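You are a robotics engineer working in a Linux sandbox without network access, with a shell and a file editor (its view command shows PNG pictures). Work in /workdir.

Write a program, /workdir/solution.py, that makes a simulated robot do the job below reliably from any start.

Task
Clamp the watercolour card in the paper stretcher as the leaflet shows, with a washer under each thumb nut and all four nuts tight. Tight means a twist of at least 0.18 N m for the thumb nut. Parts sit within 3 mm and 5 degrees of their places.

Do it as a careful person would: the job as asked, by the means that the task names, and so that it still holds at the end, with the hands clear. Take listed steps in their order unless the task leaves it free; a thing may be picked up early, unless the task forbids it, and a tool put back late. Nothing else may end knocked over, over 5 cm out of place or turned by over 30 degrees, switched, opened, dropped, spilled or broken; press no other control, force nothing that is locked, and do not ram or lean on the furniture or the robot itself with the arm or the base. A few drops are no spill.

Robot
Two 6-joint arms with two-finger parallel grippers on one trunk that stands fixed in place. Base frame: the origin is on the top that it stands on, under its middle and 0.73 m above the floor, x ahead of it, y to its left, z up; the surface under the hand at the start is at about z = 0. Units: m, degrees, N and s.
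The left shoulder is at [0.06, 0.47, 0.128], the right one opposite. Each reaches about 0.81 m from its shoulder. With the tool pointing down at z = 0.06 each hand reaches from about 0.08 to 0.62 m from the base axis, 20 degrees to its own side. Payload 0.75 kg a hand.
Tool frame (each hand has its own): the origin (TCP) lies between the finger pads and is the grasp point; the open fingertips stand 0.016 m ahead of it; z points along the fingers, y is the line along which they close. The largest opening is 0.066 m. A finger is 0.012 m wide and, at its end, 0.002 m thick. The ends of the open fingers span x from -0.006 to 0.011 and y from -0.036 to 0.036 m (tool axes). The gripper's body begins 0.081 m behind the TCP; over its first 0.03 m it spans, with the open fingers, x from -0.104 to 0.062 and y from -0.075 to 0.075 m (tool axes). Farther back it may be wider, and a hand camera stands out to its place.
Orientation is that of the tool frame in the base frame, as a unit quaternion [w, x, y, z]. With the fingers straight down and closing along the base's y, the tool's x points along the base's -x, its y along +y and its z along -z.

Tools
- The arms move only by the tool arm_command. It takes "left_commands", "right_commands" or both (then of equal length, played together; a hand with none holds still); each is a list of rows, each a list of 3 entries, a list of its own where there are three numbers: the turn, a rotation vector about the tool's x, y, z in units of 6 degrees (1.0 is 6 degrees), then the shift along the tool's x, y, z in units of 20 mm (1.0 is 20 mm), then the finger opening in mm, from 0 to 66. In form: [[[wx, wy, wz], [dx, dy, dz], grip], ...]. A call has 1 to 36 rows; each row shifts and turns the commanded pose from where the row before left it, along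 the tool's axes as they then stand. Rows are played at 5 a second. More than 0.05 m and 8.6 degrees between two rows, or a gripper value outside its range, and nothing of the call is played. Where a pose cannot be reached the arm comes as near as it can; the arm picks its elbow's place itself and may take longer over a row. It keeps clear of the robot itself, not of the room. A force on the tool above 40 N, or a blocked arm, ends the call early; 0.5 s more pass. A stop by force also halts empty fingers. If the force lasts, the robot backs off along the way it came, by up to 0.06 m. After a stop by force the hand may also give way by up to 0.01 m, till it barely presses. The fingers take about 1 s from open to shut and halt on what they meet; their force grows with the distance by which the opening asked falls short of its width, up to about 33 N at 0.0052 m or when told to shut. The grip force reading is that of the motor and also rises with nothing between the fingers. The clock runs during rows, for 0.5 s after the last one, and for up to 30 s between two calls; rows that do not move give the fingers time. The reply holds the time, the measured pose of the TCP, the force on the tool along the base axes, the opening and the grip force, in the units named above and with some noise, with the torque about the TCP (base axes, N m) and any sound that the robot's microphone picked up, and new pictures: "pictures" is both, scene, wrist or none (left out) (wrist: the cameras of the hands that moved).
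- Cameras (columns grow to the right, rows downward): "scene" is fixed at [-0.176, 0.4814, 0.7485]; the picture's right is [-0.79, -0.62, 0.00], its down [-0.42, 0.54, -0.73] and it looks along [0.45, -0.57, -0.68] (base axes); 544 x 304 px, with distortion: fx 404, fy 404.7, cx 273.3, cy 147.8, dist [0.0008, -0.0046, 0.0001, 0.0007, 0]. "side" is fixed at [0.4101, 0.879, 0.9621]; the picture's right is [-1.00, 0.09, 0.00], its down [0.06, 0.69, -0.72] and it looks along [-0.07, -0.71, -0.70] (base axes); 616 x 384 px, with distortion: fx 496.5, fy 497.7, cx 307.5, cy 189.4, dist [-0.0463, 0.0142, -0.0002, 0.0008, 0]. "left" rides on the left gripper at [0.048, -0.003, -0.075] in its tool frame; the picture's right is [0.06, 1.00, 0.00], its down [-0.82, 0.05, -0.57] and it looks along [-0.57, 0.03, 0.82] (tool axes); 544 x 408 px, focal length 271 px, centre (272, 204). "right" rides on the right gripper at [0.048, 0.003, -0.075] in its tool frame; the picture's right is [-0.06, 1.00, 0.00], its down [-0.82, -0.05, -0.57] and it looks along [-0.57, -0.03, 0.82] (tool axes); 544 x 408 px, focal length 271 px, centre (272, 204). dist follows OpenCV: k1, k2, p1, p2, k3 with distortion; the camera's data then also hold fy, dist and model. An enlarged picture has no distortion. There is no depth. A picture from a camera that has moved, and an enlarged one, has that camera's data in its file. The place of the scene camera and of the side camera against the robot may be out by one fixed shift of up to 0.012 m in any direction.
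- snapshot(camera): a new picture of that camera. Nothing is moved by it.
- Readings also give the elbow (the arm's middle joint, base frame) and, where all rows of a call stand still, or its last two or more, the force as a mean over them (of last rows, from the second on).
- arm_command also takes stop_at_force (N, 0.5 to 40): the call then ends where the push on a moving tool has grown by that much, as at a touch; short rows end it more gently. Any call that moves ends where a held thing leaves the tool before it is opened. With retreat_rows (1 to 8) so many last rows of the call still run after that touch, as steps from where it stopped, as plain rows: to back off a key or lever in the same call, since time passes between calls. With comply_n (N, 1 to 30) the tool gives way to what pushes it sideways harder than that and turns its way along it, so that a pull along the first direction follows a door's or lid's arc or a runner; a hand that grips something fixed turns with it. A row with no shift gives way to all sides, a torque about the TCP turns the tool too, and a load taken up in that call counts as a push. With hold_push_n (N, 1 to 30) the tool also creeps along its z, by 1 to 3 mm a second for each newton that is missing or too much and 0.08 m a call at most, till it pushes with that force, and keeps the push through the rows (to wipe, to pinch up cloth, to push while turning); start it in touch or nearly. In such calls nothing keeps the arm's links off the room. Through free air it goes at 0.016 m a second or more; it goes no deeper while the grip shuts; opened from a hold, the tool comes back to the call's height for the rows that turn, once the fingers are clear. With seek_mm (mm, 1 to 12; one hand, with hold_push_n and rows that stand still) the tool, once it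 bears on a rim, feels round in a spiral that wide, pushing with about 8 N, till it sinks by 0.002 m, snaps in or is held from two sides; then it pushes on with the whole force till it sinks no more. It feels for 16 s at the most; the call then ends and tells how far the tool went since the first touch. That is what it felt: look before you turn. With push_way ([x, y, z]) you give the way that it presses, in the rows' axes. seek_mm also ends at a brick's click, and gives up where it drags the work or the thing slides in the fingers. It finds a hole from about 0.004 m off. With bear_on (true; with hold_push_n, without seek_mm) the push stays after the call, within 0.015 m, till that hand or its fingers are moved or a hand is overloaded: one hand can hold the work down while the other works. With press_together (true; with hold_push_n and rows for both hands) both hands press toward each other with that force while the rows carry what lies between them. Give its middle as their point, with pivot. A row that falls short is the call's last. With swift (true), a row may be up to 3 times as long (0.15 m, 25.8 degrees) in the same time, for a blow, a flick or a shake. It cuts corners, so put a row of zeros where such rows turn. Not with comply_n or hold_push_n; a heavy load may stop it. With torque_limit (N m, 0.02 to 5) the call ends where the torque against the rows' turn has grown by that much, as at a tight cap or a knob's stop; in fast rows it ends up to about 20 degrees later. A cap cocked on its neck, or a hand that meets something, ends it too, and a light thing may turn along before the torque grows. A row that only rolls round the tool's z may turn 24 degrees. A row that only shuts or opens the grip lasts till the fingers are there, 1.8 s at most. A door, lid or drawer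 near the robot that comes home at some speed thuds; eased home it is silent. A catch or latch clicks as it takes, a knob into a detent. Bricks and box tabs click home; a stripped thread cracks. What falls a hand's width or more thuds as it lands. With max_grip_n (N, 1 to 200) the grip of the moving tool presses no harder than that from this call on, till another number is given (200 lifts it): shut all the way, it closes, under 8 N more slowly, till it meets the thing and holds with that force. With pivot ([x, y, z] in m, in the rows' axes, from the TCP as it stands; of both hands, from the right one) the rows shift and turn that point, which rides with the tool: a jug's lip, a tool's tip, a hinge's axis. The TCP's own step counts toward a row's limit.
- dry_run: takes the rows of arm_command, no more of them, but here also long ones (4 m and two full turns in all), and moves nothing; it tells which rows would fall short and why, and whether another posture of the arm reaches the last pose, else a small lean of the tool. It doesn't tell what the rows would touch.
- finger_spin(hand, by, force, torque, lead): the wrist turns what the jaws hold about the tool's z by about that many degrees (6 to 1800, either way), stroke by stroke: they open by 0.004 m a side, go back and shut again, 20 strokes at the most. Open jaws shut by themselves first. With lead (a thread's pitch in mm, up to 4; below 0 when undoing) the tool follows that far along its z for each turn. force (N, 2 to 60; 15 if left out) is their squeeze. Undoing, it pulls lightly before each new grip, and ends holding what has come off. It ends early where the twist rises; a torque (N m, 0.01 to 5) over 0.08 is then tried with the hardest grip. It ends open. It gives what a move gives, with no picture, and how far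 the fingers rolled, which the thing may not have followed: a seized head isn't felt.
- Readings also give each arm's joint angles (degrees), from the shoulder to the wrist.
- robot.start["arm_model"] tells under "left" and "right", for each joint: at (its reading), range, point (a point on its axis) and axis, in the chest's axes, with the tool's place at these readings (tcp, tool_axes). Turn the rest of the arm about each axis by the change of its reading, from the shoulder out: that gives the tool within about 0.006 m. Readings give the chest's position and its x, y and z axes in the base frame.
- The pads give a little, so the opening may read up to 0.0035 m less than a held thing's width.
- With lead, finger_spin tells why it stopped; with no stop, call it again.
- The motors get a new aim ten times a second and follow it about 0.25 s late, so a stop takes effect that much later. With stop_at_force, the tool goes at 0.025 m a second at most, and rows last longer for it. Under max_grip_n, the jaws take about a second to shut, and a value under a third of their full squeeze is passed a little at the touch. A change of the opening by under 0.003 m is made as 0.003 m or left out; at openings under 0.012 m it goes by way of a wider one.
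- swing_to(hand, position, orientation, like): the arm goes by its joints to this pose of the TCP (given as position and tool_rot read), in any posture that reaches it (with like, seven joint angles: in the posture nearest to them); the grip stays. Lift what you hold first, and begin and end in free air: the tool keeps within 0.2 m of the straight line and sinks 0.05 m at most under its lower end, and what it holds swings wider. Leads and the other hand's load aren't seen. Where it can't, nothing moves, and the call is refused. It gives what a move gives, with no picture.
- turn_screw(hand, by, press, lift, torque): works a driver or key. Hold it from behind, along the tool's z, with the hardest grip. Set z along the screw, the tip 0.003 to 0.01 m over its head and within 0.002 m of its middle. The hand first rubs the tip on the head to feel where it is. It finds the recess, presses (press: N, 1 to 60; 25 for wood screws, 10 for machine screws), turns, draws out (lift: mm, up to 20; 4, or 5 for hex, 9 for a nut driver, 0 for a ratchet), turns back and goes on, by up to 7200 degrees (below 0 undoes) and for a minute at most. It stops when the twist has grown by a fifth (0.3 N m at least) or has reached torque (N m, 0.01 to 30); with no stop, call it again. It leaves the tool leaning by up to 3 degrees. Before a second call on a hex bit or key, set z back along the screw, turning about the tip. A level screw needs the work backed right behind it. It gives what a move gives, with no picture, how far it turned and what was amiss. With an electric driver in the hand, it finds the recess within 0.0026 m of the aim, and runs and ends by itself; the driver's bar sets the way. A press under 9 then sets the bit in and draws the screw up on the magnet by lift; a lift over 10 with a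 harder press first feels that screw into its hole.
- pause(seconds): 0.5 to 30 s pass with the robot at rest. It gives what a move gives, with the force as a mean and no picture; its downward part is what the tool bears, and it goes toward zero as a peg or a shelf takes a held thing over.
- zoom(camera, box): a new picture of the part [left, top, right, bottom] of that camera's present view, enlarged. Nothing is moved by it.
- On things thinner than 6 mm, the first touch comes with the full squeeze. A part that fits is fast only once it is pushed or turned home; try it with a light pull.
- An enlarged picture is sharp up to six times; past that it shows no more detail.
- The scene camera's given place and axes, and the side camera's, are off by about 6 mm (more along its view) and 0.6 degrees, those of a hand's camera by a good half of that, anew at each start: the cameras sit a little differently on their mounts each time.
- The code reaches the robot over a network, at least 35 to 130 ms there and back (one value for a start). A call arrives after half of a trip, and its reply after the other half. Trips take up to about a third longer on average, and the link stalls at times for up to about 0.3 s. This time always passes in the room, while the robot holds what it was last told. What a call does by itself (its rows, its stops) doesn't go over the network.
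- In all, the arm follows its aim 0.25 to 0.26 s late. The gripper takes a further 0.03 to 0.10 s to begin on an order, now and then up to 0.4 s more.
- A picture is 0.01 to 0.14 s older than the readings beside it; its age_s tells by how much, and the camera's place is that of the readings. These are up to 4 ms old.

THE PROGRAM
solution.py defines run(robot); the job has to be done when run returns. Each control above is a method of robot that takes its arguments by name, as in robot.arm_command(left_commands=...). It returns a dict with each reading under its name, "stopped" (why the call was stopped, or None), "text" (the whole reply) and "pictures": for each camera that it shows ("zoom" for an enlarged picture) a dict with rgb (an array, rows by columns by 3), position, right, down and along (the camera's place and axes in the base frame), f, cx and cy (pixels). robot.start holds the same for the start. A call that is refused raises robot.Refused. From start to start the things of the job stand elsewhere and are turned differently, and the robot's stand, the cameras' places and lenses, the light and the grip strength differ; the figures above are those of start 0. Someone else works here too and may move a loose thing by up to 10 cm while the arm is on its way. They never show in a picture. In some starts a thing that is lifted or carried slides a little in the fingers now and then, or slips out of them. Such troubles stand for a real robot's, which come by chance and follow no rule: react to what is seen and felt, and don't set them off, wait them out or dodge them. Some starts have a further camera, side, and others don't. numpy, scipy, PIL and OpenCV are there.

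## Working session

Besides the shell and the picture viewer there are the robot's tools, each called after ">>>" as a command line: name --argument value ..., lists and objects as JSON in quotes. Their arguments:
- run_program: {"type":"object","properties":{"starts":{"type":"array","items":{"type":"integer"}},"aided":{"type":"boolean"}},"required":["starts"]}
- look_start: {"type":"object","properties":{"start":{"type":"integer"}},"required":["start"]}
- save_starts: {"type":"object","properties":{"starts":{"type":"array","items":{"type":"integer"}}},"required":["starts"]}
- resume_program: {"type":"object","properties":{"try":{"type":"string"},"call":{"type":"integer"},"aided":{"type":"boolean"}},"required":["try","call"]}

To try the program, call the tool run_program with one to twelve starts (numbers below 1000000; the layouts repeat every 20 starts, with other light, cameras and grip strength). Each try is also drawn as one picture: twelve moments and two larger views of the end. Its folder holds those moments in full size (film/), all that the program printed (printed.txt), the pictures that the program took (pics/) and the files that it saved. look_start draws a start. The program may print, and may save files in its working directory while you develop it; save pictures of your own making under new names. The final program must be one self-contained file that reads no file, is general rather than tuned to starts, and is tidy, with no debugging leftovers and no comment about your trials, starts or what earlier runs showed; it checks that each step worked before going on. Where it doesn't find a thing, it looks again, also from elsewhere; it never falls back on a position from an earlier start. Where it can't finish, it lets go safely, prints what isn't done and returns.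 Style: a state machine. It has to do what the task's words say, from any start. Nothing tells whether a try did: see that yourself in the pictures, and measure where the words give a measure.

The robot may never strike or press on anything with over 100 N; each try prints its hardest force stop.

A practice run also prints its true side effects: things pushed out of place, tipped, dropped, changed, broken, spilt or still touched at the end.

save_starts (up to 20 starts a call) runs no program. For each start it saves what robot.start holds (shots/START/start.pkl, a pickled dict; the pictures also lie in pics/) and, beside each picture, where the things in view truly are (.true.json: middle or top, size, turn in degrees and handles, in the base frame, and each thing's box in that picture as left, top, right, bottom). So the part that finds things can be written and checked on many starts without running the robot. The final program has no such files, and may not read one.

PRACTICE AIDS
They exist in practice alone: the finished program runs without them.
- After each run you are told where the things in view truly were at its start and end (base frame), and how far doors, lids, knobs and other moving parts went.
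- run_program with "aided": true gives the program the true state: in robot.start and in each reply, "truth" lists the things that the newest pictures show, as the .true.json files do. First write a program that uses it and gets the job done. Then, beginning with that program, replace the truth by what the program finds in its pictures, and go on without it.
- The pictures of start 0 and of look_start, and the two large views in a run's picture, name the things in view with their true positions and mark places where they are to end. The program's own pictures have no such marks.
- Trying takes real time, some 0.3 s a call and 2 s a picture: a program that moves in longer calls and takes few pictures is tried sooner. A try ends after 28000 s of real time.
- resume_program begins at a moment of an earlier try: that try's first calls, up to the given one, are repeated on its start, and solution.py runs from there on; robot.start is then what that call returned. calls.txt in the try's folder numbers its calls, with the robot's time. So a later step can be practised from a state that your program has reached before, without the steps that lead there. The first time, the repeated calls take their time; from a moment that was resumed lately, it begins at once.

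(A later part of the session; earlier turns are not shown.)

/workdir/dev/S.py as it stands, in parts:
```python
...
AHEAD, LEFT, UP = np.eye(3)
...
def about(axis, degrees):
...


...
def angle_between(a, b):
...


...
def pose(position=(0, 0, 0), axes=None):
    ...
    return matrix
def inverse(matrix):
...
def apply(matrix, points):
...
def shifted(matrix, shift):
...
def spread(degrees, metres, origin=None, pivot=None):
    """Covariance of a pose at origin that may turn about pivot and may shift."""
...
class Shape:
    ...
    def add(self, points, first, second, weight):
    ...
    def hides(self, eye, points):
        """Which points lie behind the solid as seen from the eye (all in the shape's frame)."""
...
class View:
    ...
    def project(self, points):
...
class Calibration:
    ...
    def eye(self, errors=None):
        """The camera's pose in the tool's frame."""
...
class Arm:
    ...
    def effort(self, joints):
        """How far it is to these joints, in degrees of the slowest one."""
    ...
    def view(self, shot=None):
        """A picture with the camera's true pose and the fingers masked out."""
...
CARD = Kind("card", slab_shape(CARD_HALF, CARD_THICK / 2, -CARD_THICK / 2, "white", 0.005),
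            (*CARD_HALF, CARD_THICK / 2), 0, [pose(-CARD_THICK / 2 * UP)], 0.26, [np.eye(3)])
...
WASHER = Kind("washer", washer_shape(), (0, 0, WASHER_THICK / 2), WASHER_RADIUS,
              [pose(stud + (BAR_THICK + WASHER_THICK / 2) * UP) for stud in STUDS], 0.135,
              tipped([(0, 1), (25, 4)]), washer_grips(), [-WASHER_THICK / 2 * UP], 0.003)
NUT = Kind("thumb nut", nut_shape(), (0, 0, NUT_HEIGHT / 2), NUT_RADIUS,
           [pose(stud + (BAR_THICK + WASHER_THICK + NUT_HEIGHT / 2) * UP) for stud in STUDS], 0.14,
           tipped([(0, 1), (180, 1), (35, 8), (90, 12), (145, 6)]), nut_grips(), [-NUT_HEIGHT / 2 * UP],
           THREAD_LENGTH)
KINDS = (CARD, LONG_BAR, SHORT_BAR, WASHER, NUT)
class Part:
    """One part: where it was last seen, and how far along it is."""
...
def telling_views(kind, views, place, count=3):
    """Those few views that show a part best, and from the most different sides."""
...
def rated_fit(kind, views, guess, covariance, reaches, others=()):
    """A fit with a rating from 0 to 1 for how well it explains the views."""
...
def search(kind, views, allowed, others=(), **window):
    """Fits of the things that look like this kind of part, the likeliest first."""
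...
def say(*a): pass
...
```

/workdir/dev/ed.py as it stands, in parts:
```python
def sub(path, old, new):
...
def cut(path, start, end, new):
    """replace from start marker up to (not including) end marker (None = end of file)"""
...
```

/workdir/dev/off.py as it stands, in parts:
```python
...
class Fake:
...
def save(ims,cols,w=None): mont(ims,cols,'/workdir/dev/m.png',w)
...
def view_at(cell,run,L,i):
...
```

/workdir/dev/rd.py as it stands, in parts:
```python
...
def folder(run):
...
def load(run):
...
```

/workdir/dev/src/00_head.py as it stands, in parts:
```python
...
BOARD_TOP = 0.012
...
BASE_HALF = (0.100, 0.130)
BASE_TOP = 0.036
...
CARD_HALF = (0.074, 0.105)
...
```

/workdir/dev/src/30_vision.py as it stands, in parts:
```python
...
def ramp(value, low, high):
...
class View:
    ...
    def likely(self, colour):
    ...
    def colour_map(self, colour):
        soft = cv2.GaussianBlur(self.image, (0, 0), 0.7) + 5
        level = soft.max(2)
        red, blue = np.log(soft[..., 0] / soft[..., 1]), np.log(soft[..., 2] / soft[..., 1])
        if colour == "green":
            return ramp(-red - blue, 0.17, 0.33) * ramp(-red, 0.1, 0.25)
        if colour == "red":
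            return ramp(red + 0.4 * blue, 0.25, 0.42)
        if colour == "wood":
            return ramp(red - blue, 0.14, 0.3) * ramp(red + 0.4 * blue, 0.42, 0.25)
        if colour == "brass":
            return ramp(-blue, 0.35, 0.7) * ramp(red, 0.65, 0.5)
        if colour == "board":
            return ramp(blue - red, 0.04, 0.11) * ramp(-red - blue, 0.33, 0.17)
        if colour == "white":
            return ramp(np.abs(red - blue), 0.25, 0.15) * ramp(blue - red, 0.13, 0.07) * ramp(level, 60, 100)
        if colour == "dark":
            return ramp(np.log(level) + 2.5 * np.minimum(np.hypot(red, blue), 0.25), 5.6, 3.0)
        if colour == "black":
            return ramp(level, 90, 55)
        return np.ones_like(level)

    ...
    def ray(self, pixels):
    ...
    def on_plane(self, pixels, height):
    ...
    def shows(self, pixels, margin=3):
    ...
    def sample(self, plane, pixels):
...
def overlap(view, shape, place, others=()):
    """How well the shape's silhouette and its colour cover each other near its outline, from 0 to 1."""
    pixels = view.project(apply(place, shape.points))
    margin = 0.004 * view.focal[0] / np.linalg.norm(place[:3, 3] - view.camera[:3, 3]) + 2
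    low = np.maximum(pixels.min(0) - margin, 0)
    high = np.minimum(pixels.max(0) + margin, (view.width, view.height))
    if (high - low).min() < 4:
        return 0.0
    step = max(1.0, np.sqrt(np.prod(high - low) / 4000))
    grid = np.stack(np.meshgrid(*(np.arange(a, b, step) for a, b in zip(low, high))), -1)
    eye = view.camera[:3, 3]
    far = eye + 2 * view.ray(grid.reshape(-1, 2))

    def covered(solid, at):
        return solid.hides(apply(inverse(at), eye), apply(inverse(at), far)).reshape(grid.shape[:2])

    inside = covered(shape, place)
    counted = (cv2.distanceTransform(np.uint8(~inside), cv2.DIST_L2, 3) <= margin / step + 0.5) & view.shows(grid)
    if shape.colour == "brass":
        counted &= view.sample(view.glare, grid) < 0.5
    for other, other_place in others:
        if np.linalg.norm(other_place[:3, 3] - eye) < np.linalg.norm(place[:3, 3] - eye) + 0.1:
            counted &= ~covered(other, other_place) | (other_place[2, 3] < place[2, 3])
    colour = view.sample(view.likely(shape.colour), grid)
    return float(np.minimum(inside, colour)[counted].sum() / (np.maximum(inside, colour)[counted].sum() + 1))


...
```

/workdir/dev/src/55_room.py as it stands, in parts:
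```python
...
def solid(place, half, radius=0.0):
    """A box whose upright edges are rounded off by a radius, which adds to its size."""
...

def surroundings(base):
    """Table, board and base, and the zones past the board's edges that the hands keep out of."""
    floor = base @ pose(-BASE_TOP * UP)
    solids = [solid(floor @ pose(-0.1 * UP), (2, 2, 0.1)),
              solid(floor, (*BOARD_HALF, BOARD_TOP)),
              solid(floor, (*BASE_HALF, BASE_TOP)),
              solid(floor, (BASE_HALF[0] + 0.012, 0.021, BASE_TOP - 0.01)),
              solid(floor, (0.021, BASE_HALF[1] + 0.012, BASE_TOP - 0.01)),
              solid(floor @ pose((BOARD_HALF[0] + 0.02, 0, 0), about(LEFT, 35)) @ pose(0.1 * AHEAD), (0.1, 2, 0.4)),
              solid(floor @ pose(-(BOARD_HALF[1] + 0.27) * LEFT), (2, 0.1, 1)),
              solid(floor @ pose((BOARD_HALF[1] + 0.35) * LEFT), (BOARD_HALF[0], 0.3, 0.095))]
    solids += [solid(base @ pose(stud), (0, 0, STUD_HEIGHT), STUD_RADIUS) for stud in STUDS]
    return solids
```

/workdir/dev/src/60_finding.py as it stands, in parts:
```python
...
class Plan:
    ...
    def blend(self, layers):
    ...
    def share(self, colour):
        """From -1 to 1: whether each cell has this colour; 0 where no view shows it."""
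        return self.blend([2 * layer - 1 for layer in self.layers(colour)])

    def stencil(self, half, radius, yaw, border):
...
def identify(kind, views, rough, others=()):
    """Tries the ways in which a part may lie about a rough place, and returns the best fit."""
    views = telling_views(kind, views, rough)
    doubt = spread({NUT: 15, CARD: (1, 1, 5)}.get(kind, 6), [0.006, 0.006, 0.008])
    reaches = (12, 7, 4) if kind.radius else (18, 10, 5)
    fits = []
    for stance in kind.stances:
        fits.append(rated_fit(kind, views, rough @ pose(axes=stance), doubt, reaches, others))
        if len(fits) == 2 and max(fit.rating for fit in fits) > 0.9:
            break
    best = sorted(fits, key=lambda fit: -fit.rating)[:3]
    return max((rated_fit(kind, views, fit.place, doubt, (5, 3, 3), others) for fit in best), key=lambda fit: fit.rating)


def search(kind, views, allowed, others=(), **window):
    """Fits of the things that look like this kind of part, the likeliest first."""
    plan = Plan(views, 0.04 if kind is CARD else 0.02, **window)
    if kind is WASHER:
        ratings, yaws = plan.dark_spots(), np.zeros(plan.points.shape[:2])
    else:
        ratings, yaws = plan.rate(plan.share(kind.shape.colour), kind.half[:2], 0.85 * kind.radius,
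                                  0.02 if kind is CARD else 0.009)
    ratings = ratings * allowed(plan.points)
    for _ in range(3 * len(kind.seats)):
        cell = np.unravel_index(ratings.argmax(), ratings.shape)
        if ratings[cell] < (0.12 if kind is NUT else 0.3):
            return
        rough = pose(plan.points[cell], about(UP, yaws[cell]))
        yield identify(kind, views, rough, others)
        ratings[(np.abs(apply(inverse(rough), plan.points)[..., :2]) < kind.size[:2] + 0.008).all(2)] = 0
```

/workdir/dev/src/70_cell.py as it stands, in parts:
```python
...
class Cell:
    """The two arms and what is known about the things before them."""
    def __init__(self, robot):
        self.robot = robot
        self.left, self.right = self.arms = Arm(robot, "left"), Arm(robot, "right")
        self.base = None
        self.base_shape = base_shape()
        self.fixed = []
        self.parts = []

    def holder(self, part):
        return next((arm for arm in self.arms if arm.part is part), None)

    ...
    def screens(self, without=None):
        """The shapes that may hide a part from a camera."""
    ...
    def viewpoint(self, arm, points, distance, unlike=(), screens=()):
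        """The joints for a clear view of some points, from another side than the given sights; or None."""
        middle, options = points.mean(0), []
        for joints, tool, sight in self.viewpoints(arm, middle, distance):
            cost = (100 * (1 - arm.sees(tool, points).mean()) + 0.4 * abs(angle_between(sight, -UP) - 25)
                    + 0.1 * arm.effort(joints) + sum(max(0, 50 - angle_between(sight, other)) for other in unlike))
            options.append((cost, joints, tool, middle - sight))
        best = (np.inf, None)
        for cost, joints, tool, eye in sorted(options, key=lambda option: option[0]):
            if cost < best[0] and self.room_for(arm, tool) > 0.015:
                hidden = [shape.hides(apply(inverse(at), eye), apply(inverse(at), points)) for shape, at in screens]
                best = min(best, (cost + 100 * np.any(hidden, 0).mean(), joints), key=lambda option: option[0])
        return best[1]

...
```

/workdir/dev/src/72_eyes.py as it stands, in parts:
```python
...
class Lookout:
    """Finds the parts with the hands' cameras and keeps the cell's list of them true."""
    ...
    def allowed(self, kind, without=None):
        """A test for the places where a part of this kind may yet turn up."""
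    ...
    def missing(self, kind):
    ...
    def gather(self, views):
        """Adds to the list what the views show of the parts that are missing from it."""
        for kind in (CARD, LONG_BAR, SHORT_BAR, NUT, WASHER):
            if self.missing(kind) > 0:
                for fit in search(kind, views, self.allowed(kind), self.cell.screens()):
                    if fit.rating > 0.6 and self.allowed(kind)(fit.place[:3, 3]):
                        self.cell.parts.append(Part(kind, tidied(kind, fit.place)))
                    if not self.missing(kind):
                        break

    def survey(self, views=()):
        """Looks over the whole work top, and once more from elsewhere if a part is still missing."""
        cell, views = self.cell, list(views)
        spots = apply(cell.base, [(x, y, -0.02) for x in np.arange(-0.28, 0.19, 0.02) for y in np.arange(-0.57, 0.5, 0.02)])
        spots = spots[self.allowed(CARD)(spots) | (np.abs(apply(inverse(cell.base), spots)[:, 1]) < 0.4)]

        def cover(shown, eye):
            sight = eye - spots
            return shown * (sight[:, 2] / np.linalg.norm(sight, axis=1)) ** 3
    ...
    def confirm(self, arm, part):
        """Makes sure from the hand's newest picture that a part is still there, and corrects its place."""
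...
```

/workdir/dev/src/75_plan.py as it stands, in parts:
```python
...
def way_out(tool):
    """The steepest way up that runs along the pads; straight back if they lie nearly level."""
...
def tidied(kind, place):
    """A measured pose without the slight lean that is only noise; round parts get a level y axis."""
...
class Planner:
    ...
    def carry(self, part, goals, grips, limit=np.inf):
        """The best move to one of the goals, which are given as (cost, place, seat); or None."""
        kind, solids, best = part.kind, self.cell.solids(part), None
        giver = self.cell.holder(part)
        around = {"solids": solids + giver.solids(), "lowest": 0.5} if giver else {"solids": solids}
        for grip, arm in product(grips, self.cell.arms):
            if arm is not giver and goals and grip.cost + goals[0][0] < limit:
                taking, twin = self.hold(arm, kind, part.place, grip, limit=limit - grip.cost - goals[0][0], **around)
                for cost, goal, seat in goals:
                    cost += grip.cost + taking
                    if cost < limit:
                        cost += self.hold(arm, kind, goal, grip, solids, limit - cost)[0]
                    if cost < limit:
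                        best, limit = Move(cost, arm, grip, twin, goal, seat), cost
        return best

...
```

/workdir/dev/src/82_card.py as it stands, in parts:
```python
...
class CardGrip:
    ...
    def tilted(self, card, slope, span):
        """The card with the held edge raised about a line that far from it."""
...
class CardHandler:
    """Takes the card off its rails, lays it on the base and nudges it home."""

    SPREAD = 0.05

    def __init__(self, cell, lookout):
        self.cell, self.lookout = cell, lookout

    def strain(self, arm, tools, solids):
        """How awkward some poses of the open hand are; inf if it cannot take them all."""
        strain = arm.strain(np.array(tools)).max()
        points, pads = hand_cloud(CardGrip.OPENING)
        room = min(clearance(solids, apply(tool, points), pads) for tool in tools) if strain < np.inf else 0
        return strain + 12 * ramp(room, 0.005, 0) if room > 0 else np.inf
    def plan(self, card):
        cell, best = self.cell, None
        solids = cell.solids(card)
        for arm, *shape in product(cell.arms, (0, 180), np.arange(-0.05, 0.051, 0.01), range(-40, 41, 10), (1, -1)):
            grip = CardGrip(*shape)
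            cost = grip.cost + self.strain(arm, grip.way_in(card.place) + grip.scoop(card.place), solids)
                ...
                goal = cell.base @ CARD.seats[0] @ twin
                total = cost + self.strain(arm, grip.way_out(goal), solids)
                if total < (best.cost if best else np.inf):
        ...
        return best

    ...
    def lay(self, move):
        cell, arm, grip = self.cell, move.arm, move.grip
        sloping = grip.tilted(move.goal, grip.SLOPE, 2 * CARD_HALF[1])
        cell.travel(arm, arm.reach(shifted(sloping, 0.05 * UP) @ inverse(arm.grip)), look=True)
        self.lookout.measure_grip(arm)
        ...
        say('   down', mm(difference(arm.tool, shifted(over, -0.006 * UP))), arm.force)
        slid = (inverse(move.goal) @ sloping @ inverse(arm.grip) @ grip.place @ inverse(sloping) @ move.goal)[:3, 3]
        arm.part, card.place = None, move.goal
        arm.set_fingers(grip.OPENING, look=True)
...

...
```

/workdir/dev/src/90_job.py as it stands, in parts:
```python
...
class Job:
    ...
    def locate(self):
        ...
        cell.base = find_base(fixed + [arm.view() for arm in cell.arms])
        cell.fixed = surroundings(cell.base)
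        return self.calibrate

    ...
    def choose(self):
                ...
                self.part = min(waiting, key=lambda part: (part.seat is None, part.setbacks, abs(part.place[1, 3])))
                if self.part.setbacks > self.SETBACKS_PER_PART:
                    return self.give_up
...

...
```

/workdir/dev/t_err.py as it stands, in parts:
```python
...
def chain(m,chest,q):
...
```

View /workdir/dev/m.png

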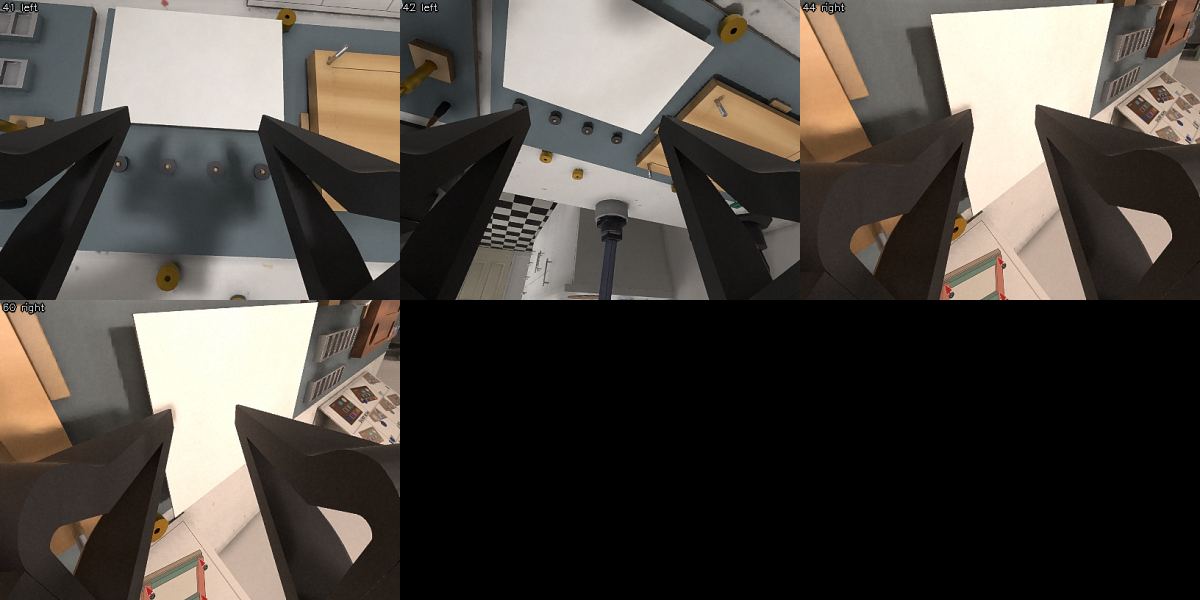

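```bash
cd /workdir; cat > /tmp/e.py <<'EOF'
import sys; sys.path.insert(0,'/workdir/dev')
from ed import *
sub('30_vision.py','''            return ramp(np.abs(red - blue), 0.25, 0.15) * ramp(blue - red, 0.13, 0.07) * ramp(level, 60, 100)
''','''            neutral = ramp(np.abs(red - blue), 0.25, 0.15) * ramp(blue - red, 0.13, 0.07) * ramp(level, 60, 100)
            return np.maximum(neutral, self.glare * ramp(red - blue, 0.2, 0.1))
''')
cut('30_vision.py','    far = eye + 2 * view.ray','    colour = view.sample(view.likely(shape.colour), grid)','''    rays = view.ray(grid.reshape(-1, 2))

    def covered(solid, at, ends):
        return solid.hides(apply(inverse(at), eye), apply(inverse(at), ends)).reshape(grid.shape[:2])

    inside = covered(shape, place, eye + 2 * rays)
    counted = (cv2.distanceTransform(np.uint8(~inside), cv2.DIST_L2, 3) <= margin / step + 0.5) & view.shows(grid)
    if shape.colour == "brass":
        counted &= view.sample(view.glare, grid) < 0.5
    for other, other_place in others:
        counted &= ~covered(other, other_place, view.on_plane(grid.reshape(-1, 2), place[2, 3]))
''')
sub('55_room.py','def surroundings(base):\n    """Table, board and base, and','def surroundings(base, shoulders):\n    """Table, board and base, the robot\'s own posts, and')
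sub('55_room.py','''    return solids
''','''    solids += [solid(pose(shoulder), (0, 0, 0.1), 0.09) for shoulder in shoulders]
    return solids + [solid(np.eye(4), (0, 0, 1), 0.06)]
''')
sub('90_job.py','surroundings(cell.base)','surroundings(cell.base, [arm.chain.shoulder for arm in cell.arms])')
cut('72_eyes.py','            if self.missing(kind) > 0:','    def survey','''            fits = search(kind, views, self.allowed(kind), self.cell.screens()) if self.missing(kind) else ()
            for fit in sorted(fits, key=lambda fit: -fit.rating):
                say('   candidate', kind.name, '%.2f %.2f' % (fit.rating, fit.weakest), fit.place[:3, 3] * 1000)
                if self.missing(kind) and fit.rating > 0.6 and self.allowed(kind)(fit.place[:3, 3]):
                    self.cell.add(Part(kind, tidied(kind, fit.place)))

''')
sub('70_cell.py','''    def holder(self, part):''','''    def add(self, part):
        """Lists a part; a card or washer found well above the board rests on a stand."""
        self.parts.append(part)
        height = part.place[2, 3] - self.base[2, 3] + BASE_TOP
        beside = (np.abs(apply(inverse(self.base), part.place[:3, 3])[:2]) > BASE_HALF).any()
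        if part.kind in (CARD, WASHER) and beside and height > BOARD_TOP + 0.006:
            half = (CARD_HALF[0] + 0.006, CARD_HALF[1] - 0.039) if part.kind is CARD else (0.004, 0.004)
            self.fixed.append(solid(part.place @ pose(-(0.02 + part.kind.half[2]) * UP), (*half, 0.019)))

    def whim(self):
        """A chance cost, so that a step that has failed is tried another way."""
        return self.chance.uniform(0, self.restless)

    def holder(self, part):''')
sub('70_cell.py','''        self.parts = []
''','''        self.parts = []
        self.chance, self.restless = np.random.default_rng(0), 0
''')
sub('70_cell.py','''+ 0.1 * arm.effort(joints) + sum(max(0, 50 - angle_between(sight, other)) for other in unlike))''','''+ sum(max(0, 50 - angle_between(sight, other)) for other in unlike)
                    + 0.1 * arm.effort(joints) + 2 * self.whim())''')
sub('75_plan.py','''                    cost += grip.cost + taking
''','''                    cost += grip.cost + taking + self.cell.whim()
''')
sub('82_card.py','''total = cost + self.strain(arm, grip.way_out(goal), solids)''','''total = cost + self.strain(arm, grip.way_out(goal), solids) + cell.whim()''')
sub('90_job.py','''                if self.part.setbacks > self.SETBACKS_PER_PART:''','''                self.cell.restless = 8 * max(0, self.part.setbacks - 1)
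                if self.part.setbacks > self.SETBACKS_PER_PART:''')
sub('82_card.py','''        sloping = grip.tilted(move.goal, grip.SLOPE, 2 * CARD_HALF[1])''','''        sloping = grip.tilted(move.goal, grip.SLOPE, 2 * CARD_HALF[1])
        sloping = shifted(sloping, -self.CREEP * (move.goal @ grip.edge)[:3, 1])''')
sub('82_card.py','''        slid = (inverse(move.goal) @ sloping @ inverse(arm.grip) @ grip.place @ inverse(sloping) @ move.goal)[:3, 3]
''','''        slid = inverse(move.goal) @ sloping @ inverse(arm.grip) @ grip.place @ inverse(sloping) @ move.goal
        slid = slid[:3, 3] - self.CREEP * grip.edge[:3, 1]
''')
sub('82_card.py','''    SPREAD = 0.05
''','''    SPREAD = 0.05
    CREEP = 0.002
''')
EOF
python3 /tmp/e.py; sed -i 's/surroundings(cell.base)/surroundings(cell.base,[a.chain.shoulder for a in cell.arms])/' dev/off.py dev/t_plan.py
cat >> dev/off.py <<'EOF'
def job_at(run,n):
    """cell from the checkpoint of a job run at call n; L indexed by absolute call number"""
    d=pickle.load(open(sorted(glob.glob(folder(run)+f'/ck_{n:03d}_*.pkl'))[0],'rb'))
    cell=Cell(Fake(pickle.load(open(d['start'],'rb'))[2]));cell.base=d['base'];cell.fixed=d['fixed']
    for a in cell.arms:
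        s=dict(d['arms'][a.name]);a.calibration.errors=s.pop('errors');a.calibration.covariance=s.pop('cov');s.pop('part');vars(a).update(s)
    for k,v in d['parts']:
        p=Part([x for x in KINDS if x.name==k][0],v['place']);vars(p).update(v);cell.parts.append(p)
    return cell
EOF
python3 dev/build.py dev/xjob.py; cd dev; cat > t.py <<'EOF'
from off import *
S.say=print
for r,n in (('019_start0',39),('019_start6',37)):
    L=load(r);cell=job_at(r,n);cell.parts=[]
    views=[v for a,v in (view_at(cell,r,L,i) for i in range(1,n+1)) if v]
    t=time.time();Lookout(cell).gather(views);print(time.time()-t)
    if r.endswith('6'):
        card=cell.parts[0]
        for i in (44,52,60,68):
            a,v=view_at(cell,r,L,i);Lookout(cell).confirm(a,card)
r='019_start3';L=load(r);cell=job_at(r,68);card=[p for p in cell.parts if p.kind is CARD][0]
f=rated_fit(CARD,[view_at(cell,r,L,i)[1] for i in (67,68)],card.place,spread(2,0.004),(12,7,4,3),cell.screens(card));print(f.rating)
EOF
python3 t.py
```

```text
   candidate card 0.86 0.62 [424.85 217.81  42.56]
   candidate card 0.62 0.09 [ 100.04 -202.21   17.22]
   candidate card 0.62 0.14 [ 99.3  285.96  12.72]
   candidate long bar 0.86 0.85 [ 364.99 -246.91   19.04]
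   candidate long bar 0.86 0.82 [ 286.82 -288.32   19.02]
   candidate long bar 0.48 0.22 [ 285.28 -268.42   19.71]
   candidate long bar 0.48 0.20 [ 360.19 -267.55    4.39]
   candidate short bar 0.93 0.93 [ 364.46 -366.75   19.06]
   candidate short bar 0.90 0.82 [ 307.1  -474.09   18.38]
   candidate thumb nut 0.88 0.83 [516.1   65.13  20.31]
   candidate thumb nut 0.86 0.91 [207.72 -98.16  20.03]
   candidate thumb nut 0.75 0.84 [190.56 -27.08   7.92]
   candidate thumb nut 0.69 0.57 [190.71 144.85   9.68]
   candidate washer 0.82 0.78 [305.86 132.37  22.45]
   candidate washer 0.81 0.70 [306.05 303.47  20.4 ]
   candidate washer 0.79 0.70 [305.16 189.48  22.22]
   candidate washer 0.78 0.69 [305.33 246.14  22.07]
   candidate washer 0.49 0.33 [ 263.98 -468.03    8.11]
   candidate washer 0.43 0.33 [ 348.62 -480.05   10.29]
   candidate washer 0.43 0.16 [365.55 120.1   17.51]
   candidate washer 0.35 0.03 [362.05 300.21  21.01]
   candidate washer 0.35 0.18 [ 197.63 -306.39   24.62]
17.671222925186157
   candidate card 0.89 0.68 [418.56 226.55  40.57]
   candidate card 0.56 0.07 [  93.85 -115.63   21.38]
   candidate card 0.48 0.14 [123.4  261.58  37.82]
   candidate long bar 0.94 0.90 [ 357.51 -238.66   20.18]
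   candidate long bar 0.91 0.90 [ 307.3  -290.4    20.29]
   candidate short bar 0.95 0.94 [ 378.98 -461.61   20.23]
   candidate short bar 0.95 0.96 [ 300.09 -351.34   20.4 ]
   candidate thumb nut 0.89 0.88 [511.47 107.26  20.4 ]
   candidate thumb nut 0.89 0.94 [205.76 -71.61  20.37]
   candidate thumb nut 0.88 0.88 [139.   162.58   8.3 ]
   candidate washer 0.86 0.83 [298.09 254.59  22.14]
   candidate washer 0.85 0.79 [298.4  311.53  21.07]
   candidate washer 0.85 0.80 [298.04 197.53  22.21]
   candidate washer 0.42 0.33 [ 461.42 -452.95   14.07]
   candidate washer 0.40 0.18 [302.69 134.12  21.68]
12.318729877471924
   check card 0.89 0.54 [ 0.08 -0.2  -0.   -0.35 -0.56  0.49] 
   check card 0.89 0.56 [ 0.06 -0.17  0.02 -0.21 -0.03  0.24] 
   check card 0.89 0.53 [ 0.05 -0.19  0.   -0.01 -0.06 -0.01] 
   check card 0.88 0.53 [ 0.05 -0.16  0.01  0.11 -0.   -0.  ] 
0.9897440764318466
```

```bash
cd /workdir/dev; cat > t.py <<'EOF'
from off import *
S.say=print
r,n='019_start6',37
L=load(r);cell=job_at(r,n);print([(p.kind.name,(p.place[:3,3]*1000).round()) for p in cell.parts])
views=[v for a,v in (view_at(cell,r,L,i) for i in range(1,n+1)) if v]
ims=[]
for kind,c in ((WASHER,(0.298,0.140,0.022)),(NUT,(0.174,0.245,0.008))):
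    for v in telling_views(kind,views,pose(c),4):
        px=v.project(np.array(c)).astype(int);im=cv2.getRectSubPix(np.clip(v.image,0,255).astype(np.uint8)[...,::-1].copy(),(60,60),tuple(map(float,px)));ims.append(cv2.resize(im,None,fx=4,fy=4))
        print(kind.name,views.index(v),rated_fit(kind,[v],pose(c),spread(3,0.002),(5,3)).rating)
save(ims,4)
EOF
python3 t.py
```

```text
[('card', array([418., 226.,  41.])), ('long bar', array([ 308., -291.,   20.])), ('long bar', array([ 357., -239.,   20.])), ('short bar', array([ 300., -351.,   20.])), ('short bar', array([ 379., -462.,   20.])), ('thumb nut', array([206., -72.,  20.])), ('thumb nut', array([511., 107.,  20.])), ('thumb nut', array([139., 163.,   8.])), ('washer', array([298., 255.,  22.])), ('washer', array([299., 312.,  20.])), ('washer', array([298., 198.,  22.]))]
washer 6 0.793505497146623
washer 14 0.8382856442863407
washer 23 0.8547233577329643
washer 12 0.856289052366906
thumb nut 22 0.4409462156292294
thumb nut 9 0.8895291312481316
thumb nut 28 0.8876445991649928
thumb nut 13 0.5618876305667623
```

View /workdir/dev/m.png

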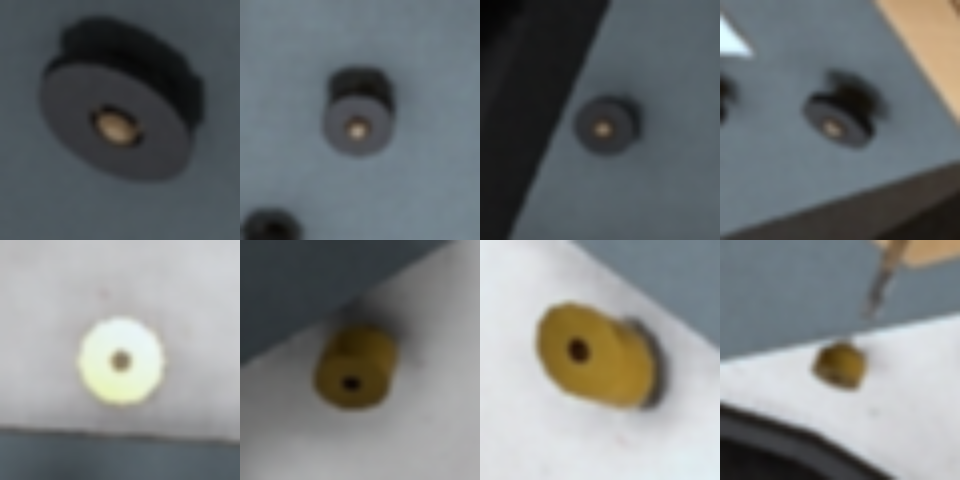

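```bash
cd /workdir; cat > /tmp/e.py <<'EOF'
import sys; sys.path.insert(0,'/workdir/dev')
from ed import *
sub('30_vision.py','''    if shape.colour == "brass":
        counted &= view.sample(view.glare, grid) < 0.5
    for other''','''    for other''')
sub('30_vision.py','''    colour = view.sample(view.likely(shape.colour), grid)
''','''    colour = view.sample(view.likely(shape.colour), grid)
    if shape.colour == "brass":
        colour = np.maximum(colour, inside * view.sample(view.glare, grid))
''')
sub('60_finding.py','''        return self.blend([2 * layer - 1 for layer in self.layers(colour)])
''','''        layers = [2 * layer - 1 for layer in self.layers(colour)]
        if colour == "brass":
            layers = [np.maximum(layer, 1.3 * view.sample(view.glare, pixels) - 1)
                      for layer, view, pixels in zip(layers, self.views, self.pixels)]
        return self.blend(layers)
''')
cut('60_finding.py','    fits = []\n    for stance in kind.stances','    best = sorted(fits','''    guesses = [rough @ pose(axes=stance) for stance in kind.stances]
    guesses += [rough @ pose(about(UP, yaw) @ (0.006, 0, 0)) for yaw in range(0, 360, 60) if kind.radius]
    fits = []
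    for guess in guesses:
        fits.append(rated_fit(kind, views, guess, doubt, reaches, others))
        if len(fits) == 2 and max(fit.rating for fit in fits) > 0.9:
            break
''')
sub('60_finding.py','''    for _ in range(3 * len(kind.seats)):''','''    for _ in range(2 * len(kind.seats) + 1):''')
EOF
python3 /tmp/e.py;python3 dev/build.py dev/xjob.py; cd dev; cat > t.py <<'EOF'
from off import *
S.say=print
for r,n in (('019_start0',39),('019_start6',37)):
    L=load(r);cell=job_at(r,n);cell.parts=[p for p in cell.parts if not p.kind.radius]
    views=[v for a,v in (view_at(cell,r,L,i) for i in range(1,n+1)) if v]
    t=time.time();Lookout(cell).gather(views);print(time.time()-t)
EOF
python3 t.py
```

```text
   candidate thumb nut 0.91 0.91 [207.72 -98.16  20.03]
   candidate thumb nut 0.89 0.84 [190.56 -27.05   7.94]
   candidate thumb nut 0.88 0.83 [516.1   65.12  20.31]
   candidate thumb nut 0.69 0.57 [190.71 144.85   9.68]
   candidate thumb nut 0.61 0.24 [488.39 312.1   34.27]
   candidate thumb nut 0.58 0.03 [470.18 316.71  31.33]
   candidate thumb nut 0.32 0.00 [136.93 272.74  16.98]
   candidate thumb nut 0.32 0.00 [179.03 308.4   20.2 ]
   candidate thumb nut 0.30 0.00 [148.92 367.8   19.98]
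   candidate washer 0.82 0.72 [306.21 303.55  19.95]
   candidate washer 0.82 0.78 [305.86 132.38  22.45]
   candidate washer 0.79 0.72 [305.31 246.19  22.36]
   candidate washer 0.79 0.70 [305.16 189.48  22.22]
   candidate washer 0.50 0.26 [ 198.58 -304.46   18.94]
   candidate washer 0.49 0.33 [ 264.15 -468.13    7.87]
   candidate washer 0.42 0.32 [ 349.42 -480.12    9.39]
   candidate washer 0.27 0.20 [366.68 119.55  10.86]
   candidate washer 0.21 0.01 [360.74 299.43  15.04]
16.372014045715332
   candidate thumb nut 0.90 0.94 [205.77 -71.63  20.37]
   candidate thumb nut 0.89 0.89 [511.46 107.25  20.39]
   candidate thumb nut 0.88 0.88 [138.97 162.59   8.29]
   candidate thumb nut 0.85 0.85 [174.18 245.43   8.  ]
   candidate washer 0.85 0.84 [298.17 254.58  22.23]
   candidate washer 0.85 0.78 [298.38 311.52  20.94]
   candidate washer 0.85 0.80 [298.04 197.53  22.2 ]
   candidate washer 0.83 0.78 [298.73 140.37  22.74]
   candidate washer 0.42 0.33 [ 461.42 -452.95   14.07]
9.849931716918945
```

>>> run_program --starts '[0,3,6,8]' --aided true

```text
start 0: the program ran to its end; ended at 923 s after 362 calls; force stops 0; side effects: none; picture: runs/020_start0/film.png
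truly, at the start (base frame, m): watercolour card middle [0.42, 0.222, 0.041], turned -90.0 degrees; long clamp bar middle [0.36, -0.243, 0.02], turned 0.0 degrees; short clamp bar middle [0.36, -0.363, 0.02], turned 0.0 degrees; long clamp bar middle [0.282, -0.285, 0.02], turned -179.0 degrees; short clamp bar middle [0.303, -0.471, 0.02], turned 139.0 degrees; washer middle [0.3, 0.307, 0.022], turned -90.0 degrees; washer middle [0.3, 0.25, 0.022], turned -90.0 degrees; washer middle [0.3, 0.193, 0.022], turned -90.0 degrees; washer middle [0.3, 0.136, 0.022], turned -90.0 degrees; thumb nut middle [0.185, -0.024, 0.008], turned -5.0 degrees; thumb nut middle [0.186, 0.149, 0.011], turned -155.0 degrees; thumb nut middle [0.202, -0.095, 0.02], turned 50.0 degrees; thumb nut middle [0.51, 0.069, 0.02], turned 65.0 degrees; stretcher base middle [0.36, -0.058, 0.041], turned -90.0 degrees; stretcher parts board middle [0.36, -0.058, 0.02], turned -90.0 degrees; brush handle middle [0.33, 0.417, 0.053], turned -90.0 degrees
truly, at the end (base frame, m): watercolour card middle [0.358, -0.059, 0.035], turned -90.0 degrees; long clamp bar middle [0.278, -0.058, 0.044], turned 90.0 degrees; short clamp bar middle [0.361, -0.172, 0.044], turned 0.0 degrees; long clamp bar middle [0.443, -0.057, 0.044], turned -90.0 degrees; short clamp bar middle [0.36, -0.17, 0.06], turned 180.0 degrees; washer middle [0.3, 0.307, 0.022], turned -90.0 degrees; washer middle [0.3, 0.25, 0.022], turned -90.0 degrees; washer middle [0.3, 0.193, 0.022], turned -90.0 degrees; washer middle [0.3, 0.136, 0.022], turned -90.0 degrees; thumb nut middle [0.185, -0.024, 0.008], turned -5.0 degrees; thumb nut middle [0.186, 0.149, 0.011], turned -155.0 degrees; thumb nut middle [0.202, -0.095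, 0.02], turned 50.0 degrees; thumb nut middle [0.51, 0.069, 0.02], turned 65.0 degrees; brush handle middle [0.33, 0.417, 0.053], turned -90.0 degrees; brush head middle [0.25, 0.417, 0.041], turned -90.0 degrees; water pot middle [0.33, 0.497, 0.036], turned -90.0 degrees
Not finished: the short bar has been moved

start 3: the program ran to its end; ended at 1445 s after 649 calls; force stops 0; side effects: none; picture: runs/020_start3/film.png
truly, at the start (base frame, m): watercolour card middle [0.42, 0.222, 0.041], turned -90.0 degrees; long clamp bar middle [0.36, -0.243, 0.02], turned 0.0 degrees; short clamp bar middle [0.36, -0.363, 0.02], turned 0.0 degrees; long clamp bar middle [0.36, -0.303, 0.02], turned 0.0 degrees; short clamp bar middle [0.354, -0.438, 0.02], turned 6.0 degrees; washer middle [0.3, 0.307, 0.022], turned -90.0 degrees; washer middle [0.3, 0.25, 0.022], turned -90.0 degrees; washer middle [0.3, 0.193, 0.022], turned -90.0 degrees; washer middle [0.3, 0.136, 0.022], turned -90.0 degrees; thumb nut middle [0.171, 0.274, 0.008], turned 37.0 degrees; thumb nut middle [0.221, -0.026, 0.02], turned -147.0 degrees; thumb nut middle [0.149, 0.168, 0.008], turned -117.0 degrees; thumb nut middle [0.468, 0.103, 0.02], turned 119.0 degrees; stretcher base middle [0.36, -0.058, 0.041], turned -90.0 degrees; stretcher parts board middle [0.36, -0.058, 0.02], turned -90.0 degrees; brush handle middle [0.33, 0.417, 0.053], turned -90.0 degrees
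truly, at the end (base frame, m): watercolour card middle [0.361, -0.057, 0.035], turned -90.0 degrees; long clamp bar middle [0.279, -0.057, 0.044], turned 90.0 degrees; short clamp bar middle [0.361, -0.172, 0.049], turned 0.0 degrees; long clamp bar middle [0.442, -0.057, 0.044], turned 90.0 degrees; short clamp bar middle [0.36, -0.171, 0.065], turned 0.0 degrees; washer middle [0.3, 0.307, 0.022], turned -90.0 degrees; washer middle [0.3, 0.25, 0.022], turned -90.0 degrees; washer middle [0.3, 0.193, 0.022], turned -90.0 degrees; washer middle [0.3, 0.136, 0.022], turned -90.0 degrees; thumb nut middle [0.171, 0.274, 0.008], turned 37.0 degrees; thumb nut middle [0.221, -0.026, 0.02], turned -147.0 degrees; thumb nut middle [0.149, 0.168, 0.008], turned -117.0 degrees; thumb nut middle [0.468, 0.103, 0.02], turned 119.0 degrees; brush handle middle [0.33, 0.417, 0.053], turned -90.0 degrees; brush head middle [0.25, 0.417, 0.041], turned -90.0 degrees; water pot middle [0.33, 0.497, 0.036], turned -90.0 degrees
Not finished: neither hand can get at the short bar

start 6: the program ran to its end; ended at 1020 s after 448 calls; force stops 0; side effects: none; picture: runs/020_start6/film.png
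truly, at the start (base frame, m): watercolour card middle [0.42, 0.222, 0.041], turned -90.0 degrees; long clamp bar middle [0.36, -0.243, 0.02], turned 0.0 degrees; short clamp bar middle [0.303, -0.356, 0.02], turned 6.0 degrees; long clamp bar middle [0.31, -0.295, 0.02], turned -177.0 degrees; short clamp bar middle [0.382, -0.466, 0.02], turned -161.0 degrees; washer middle [0.3, 0.307, 0.022], turned -90.0 degrees; washer middle [0.3, 0.25, 0.022], turned -90.0 degrees; washer middle [0.3, 0.193, 0.022], turned -90.0 degrees; washer middle [0.3, 0.136, 0.022], turned -90.0 degrees; thumb nut middle [0.141, 0.158, 0.008], turned 87.0 degrees; thumb nut middle [0.513, 0.103, 0.02], turned -143.0 degrees; thumb nut middle [0.176, 0.241, 0.008], turned 35.0 degrees; thumb nut middle [0.208, -0.076, 0.02], turned 141.0 degrees; stretcher base middle [0.36, -0.058, 0.041], turned -90.0 degrees; stretcher parts board middle [0.36, -0.058, 0.02], turned -90.0 degrees; brush handle middle [0.33, 0.417, 0.053], turned -90.0 degrees
truly, at the end (base frame, m): watercolour card middle [0.36, -0.059, 0.035], turned -90.0 degrees; long clamp bar middle [0.278, -0.057, 0.044], turned 90.0 degrees; short clamp bar middle [0.36, -0.171, 0.044], turned 0.0 degrees; long clamp bar middle [0.443, -0.057, 0.044], turned -90.0 degrees; short clamp bar middle [0.359, 0.056, 0.044], turned 0.0 degrees; washer middle [0.442, -0.171, 0.054], turned 169.0 degrees; washer middle [0.278, -0.17, 0.054], turned -143.0 degrees; washer middle [0.442, 0.055, 0.054], turned -90.0 degrees; washer middle [0.278, 0.055, 0.054], turned -66.0 degrees; thumb nut middle [0.442, -0.171, 0.07], turned 21.0 degrees; thumb nut middle [0.442, 0.055, 0.07], turned -172.0 degrees; thumb nut middle [0.278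, 0.055, 0.07], turned 36.0 degrees; thumb nut middle [0.278, -0.171, 0.07], turned 129.0 degrees; brush handle middle [0.33, 0.417, 0.053], turned -90.0 degrees; brush head middle [0.25, 0.417, 0.041], turned -90.0 degrees; water pot middle [0.33, 0.497, 0.036], turned -90.0 degrees

start 8: the simulator could not run this start; take another
```

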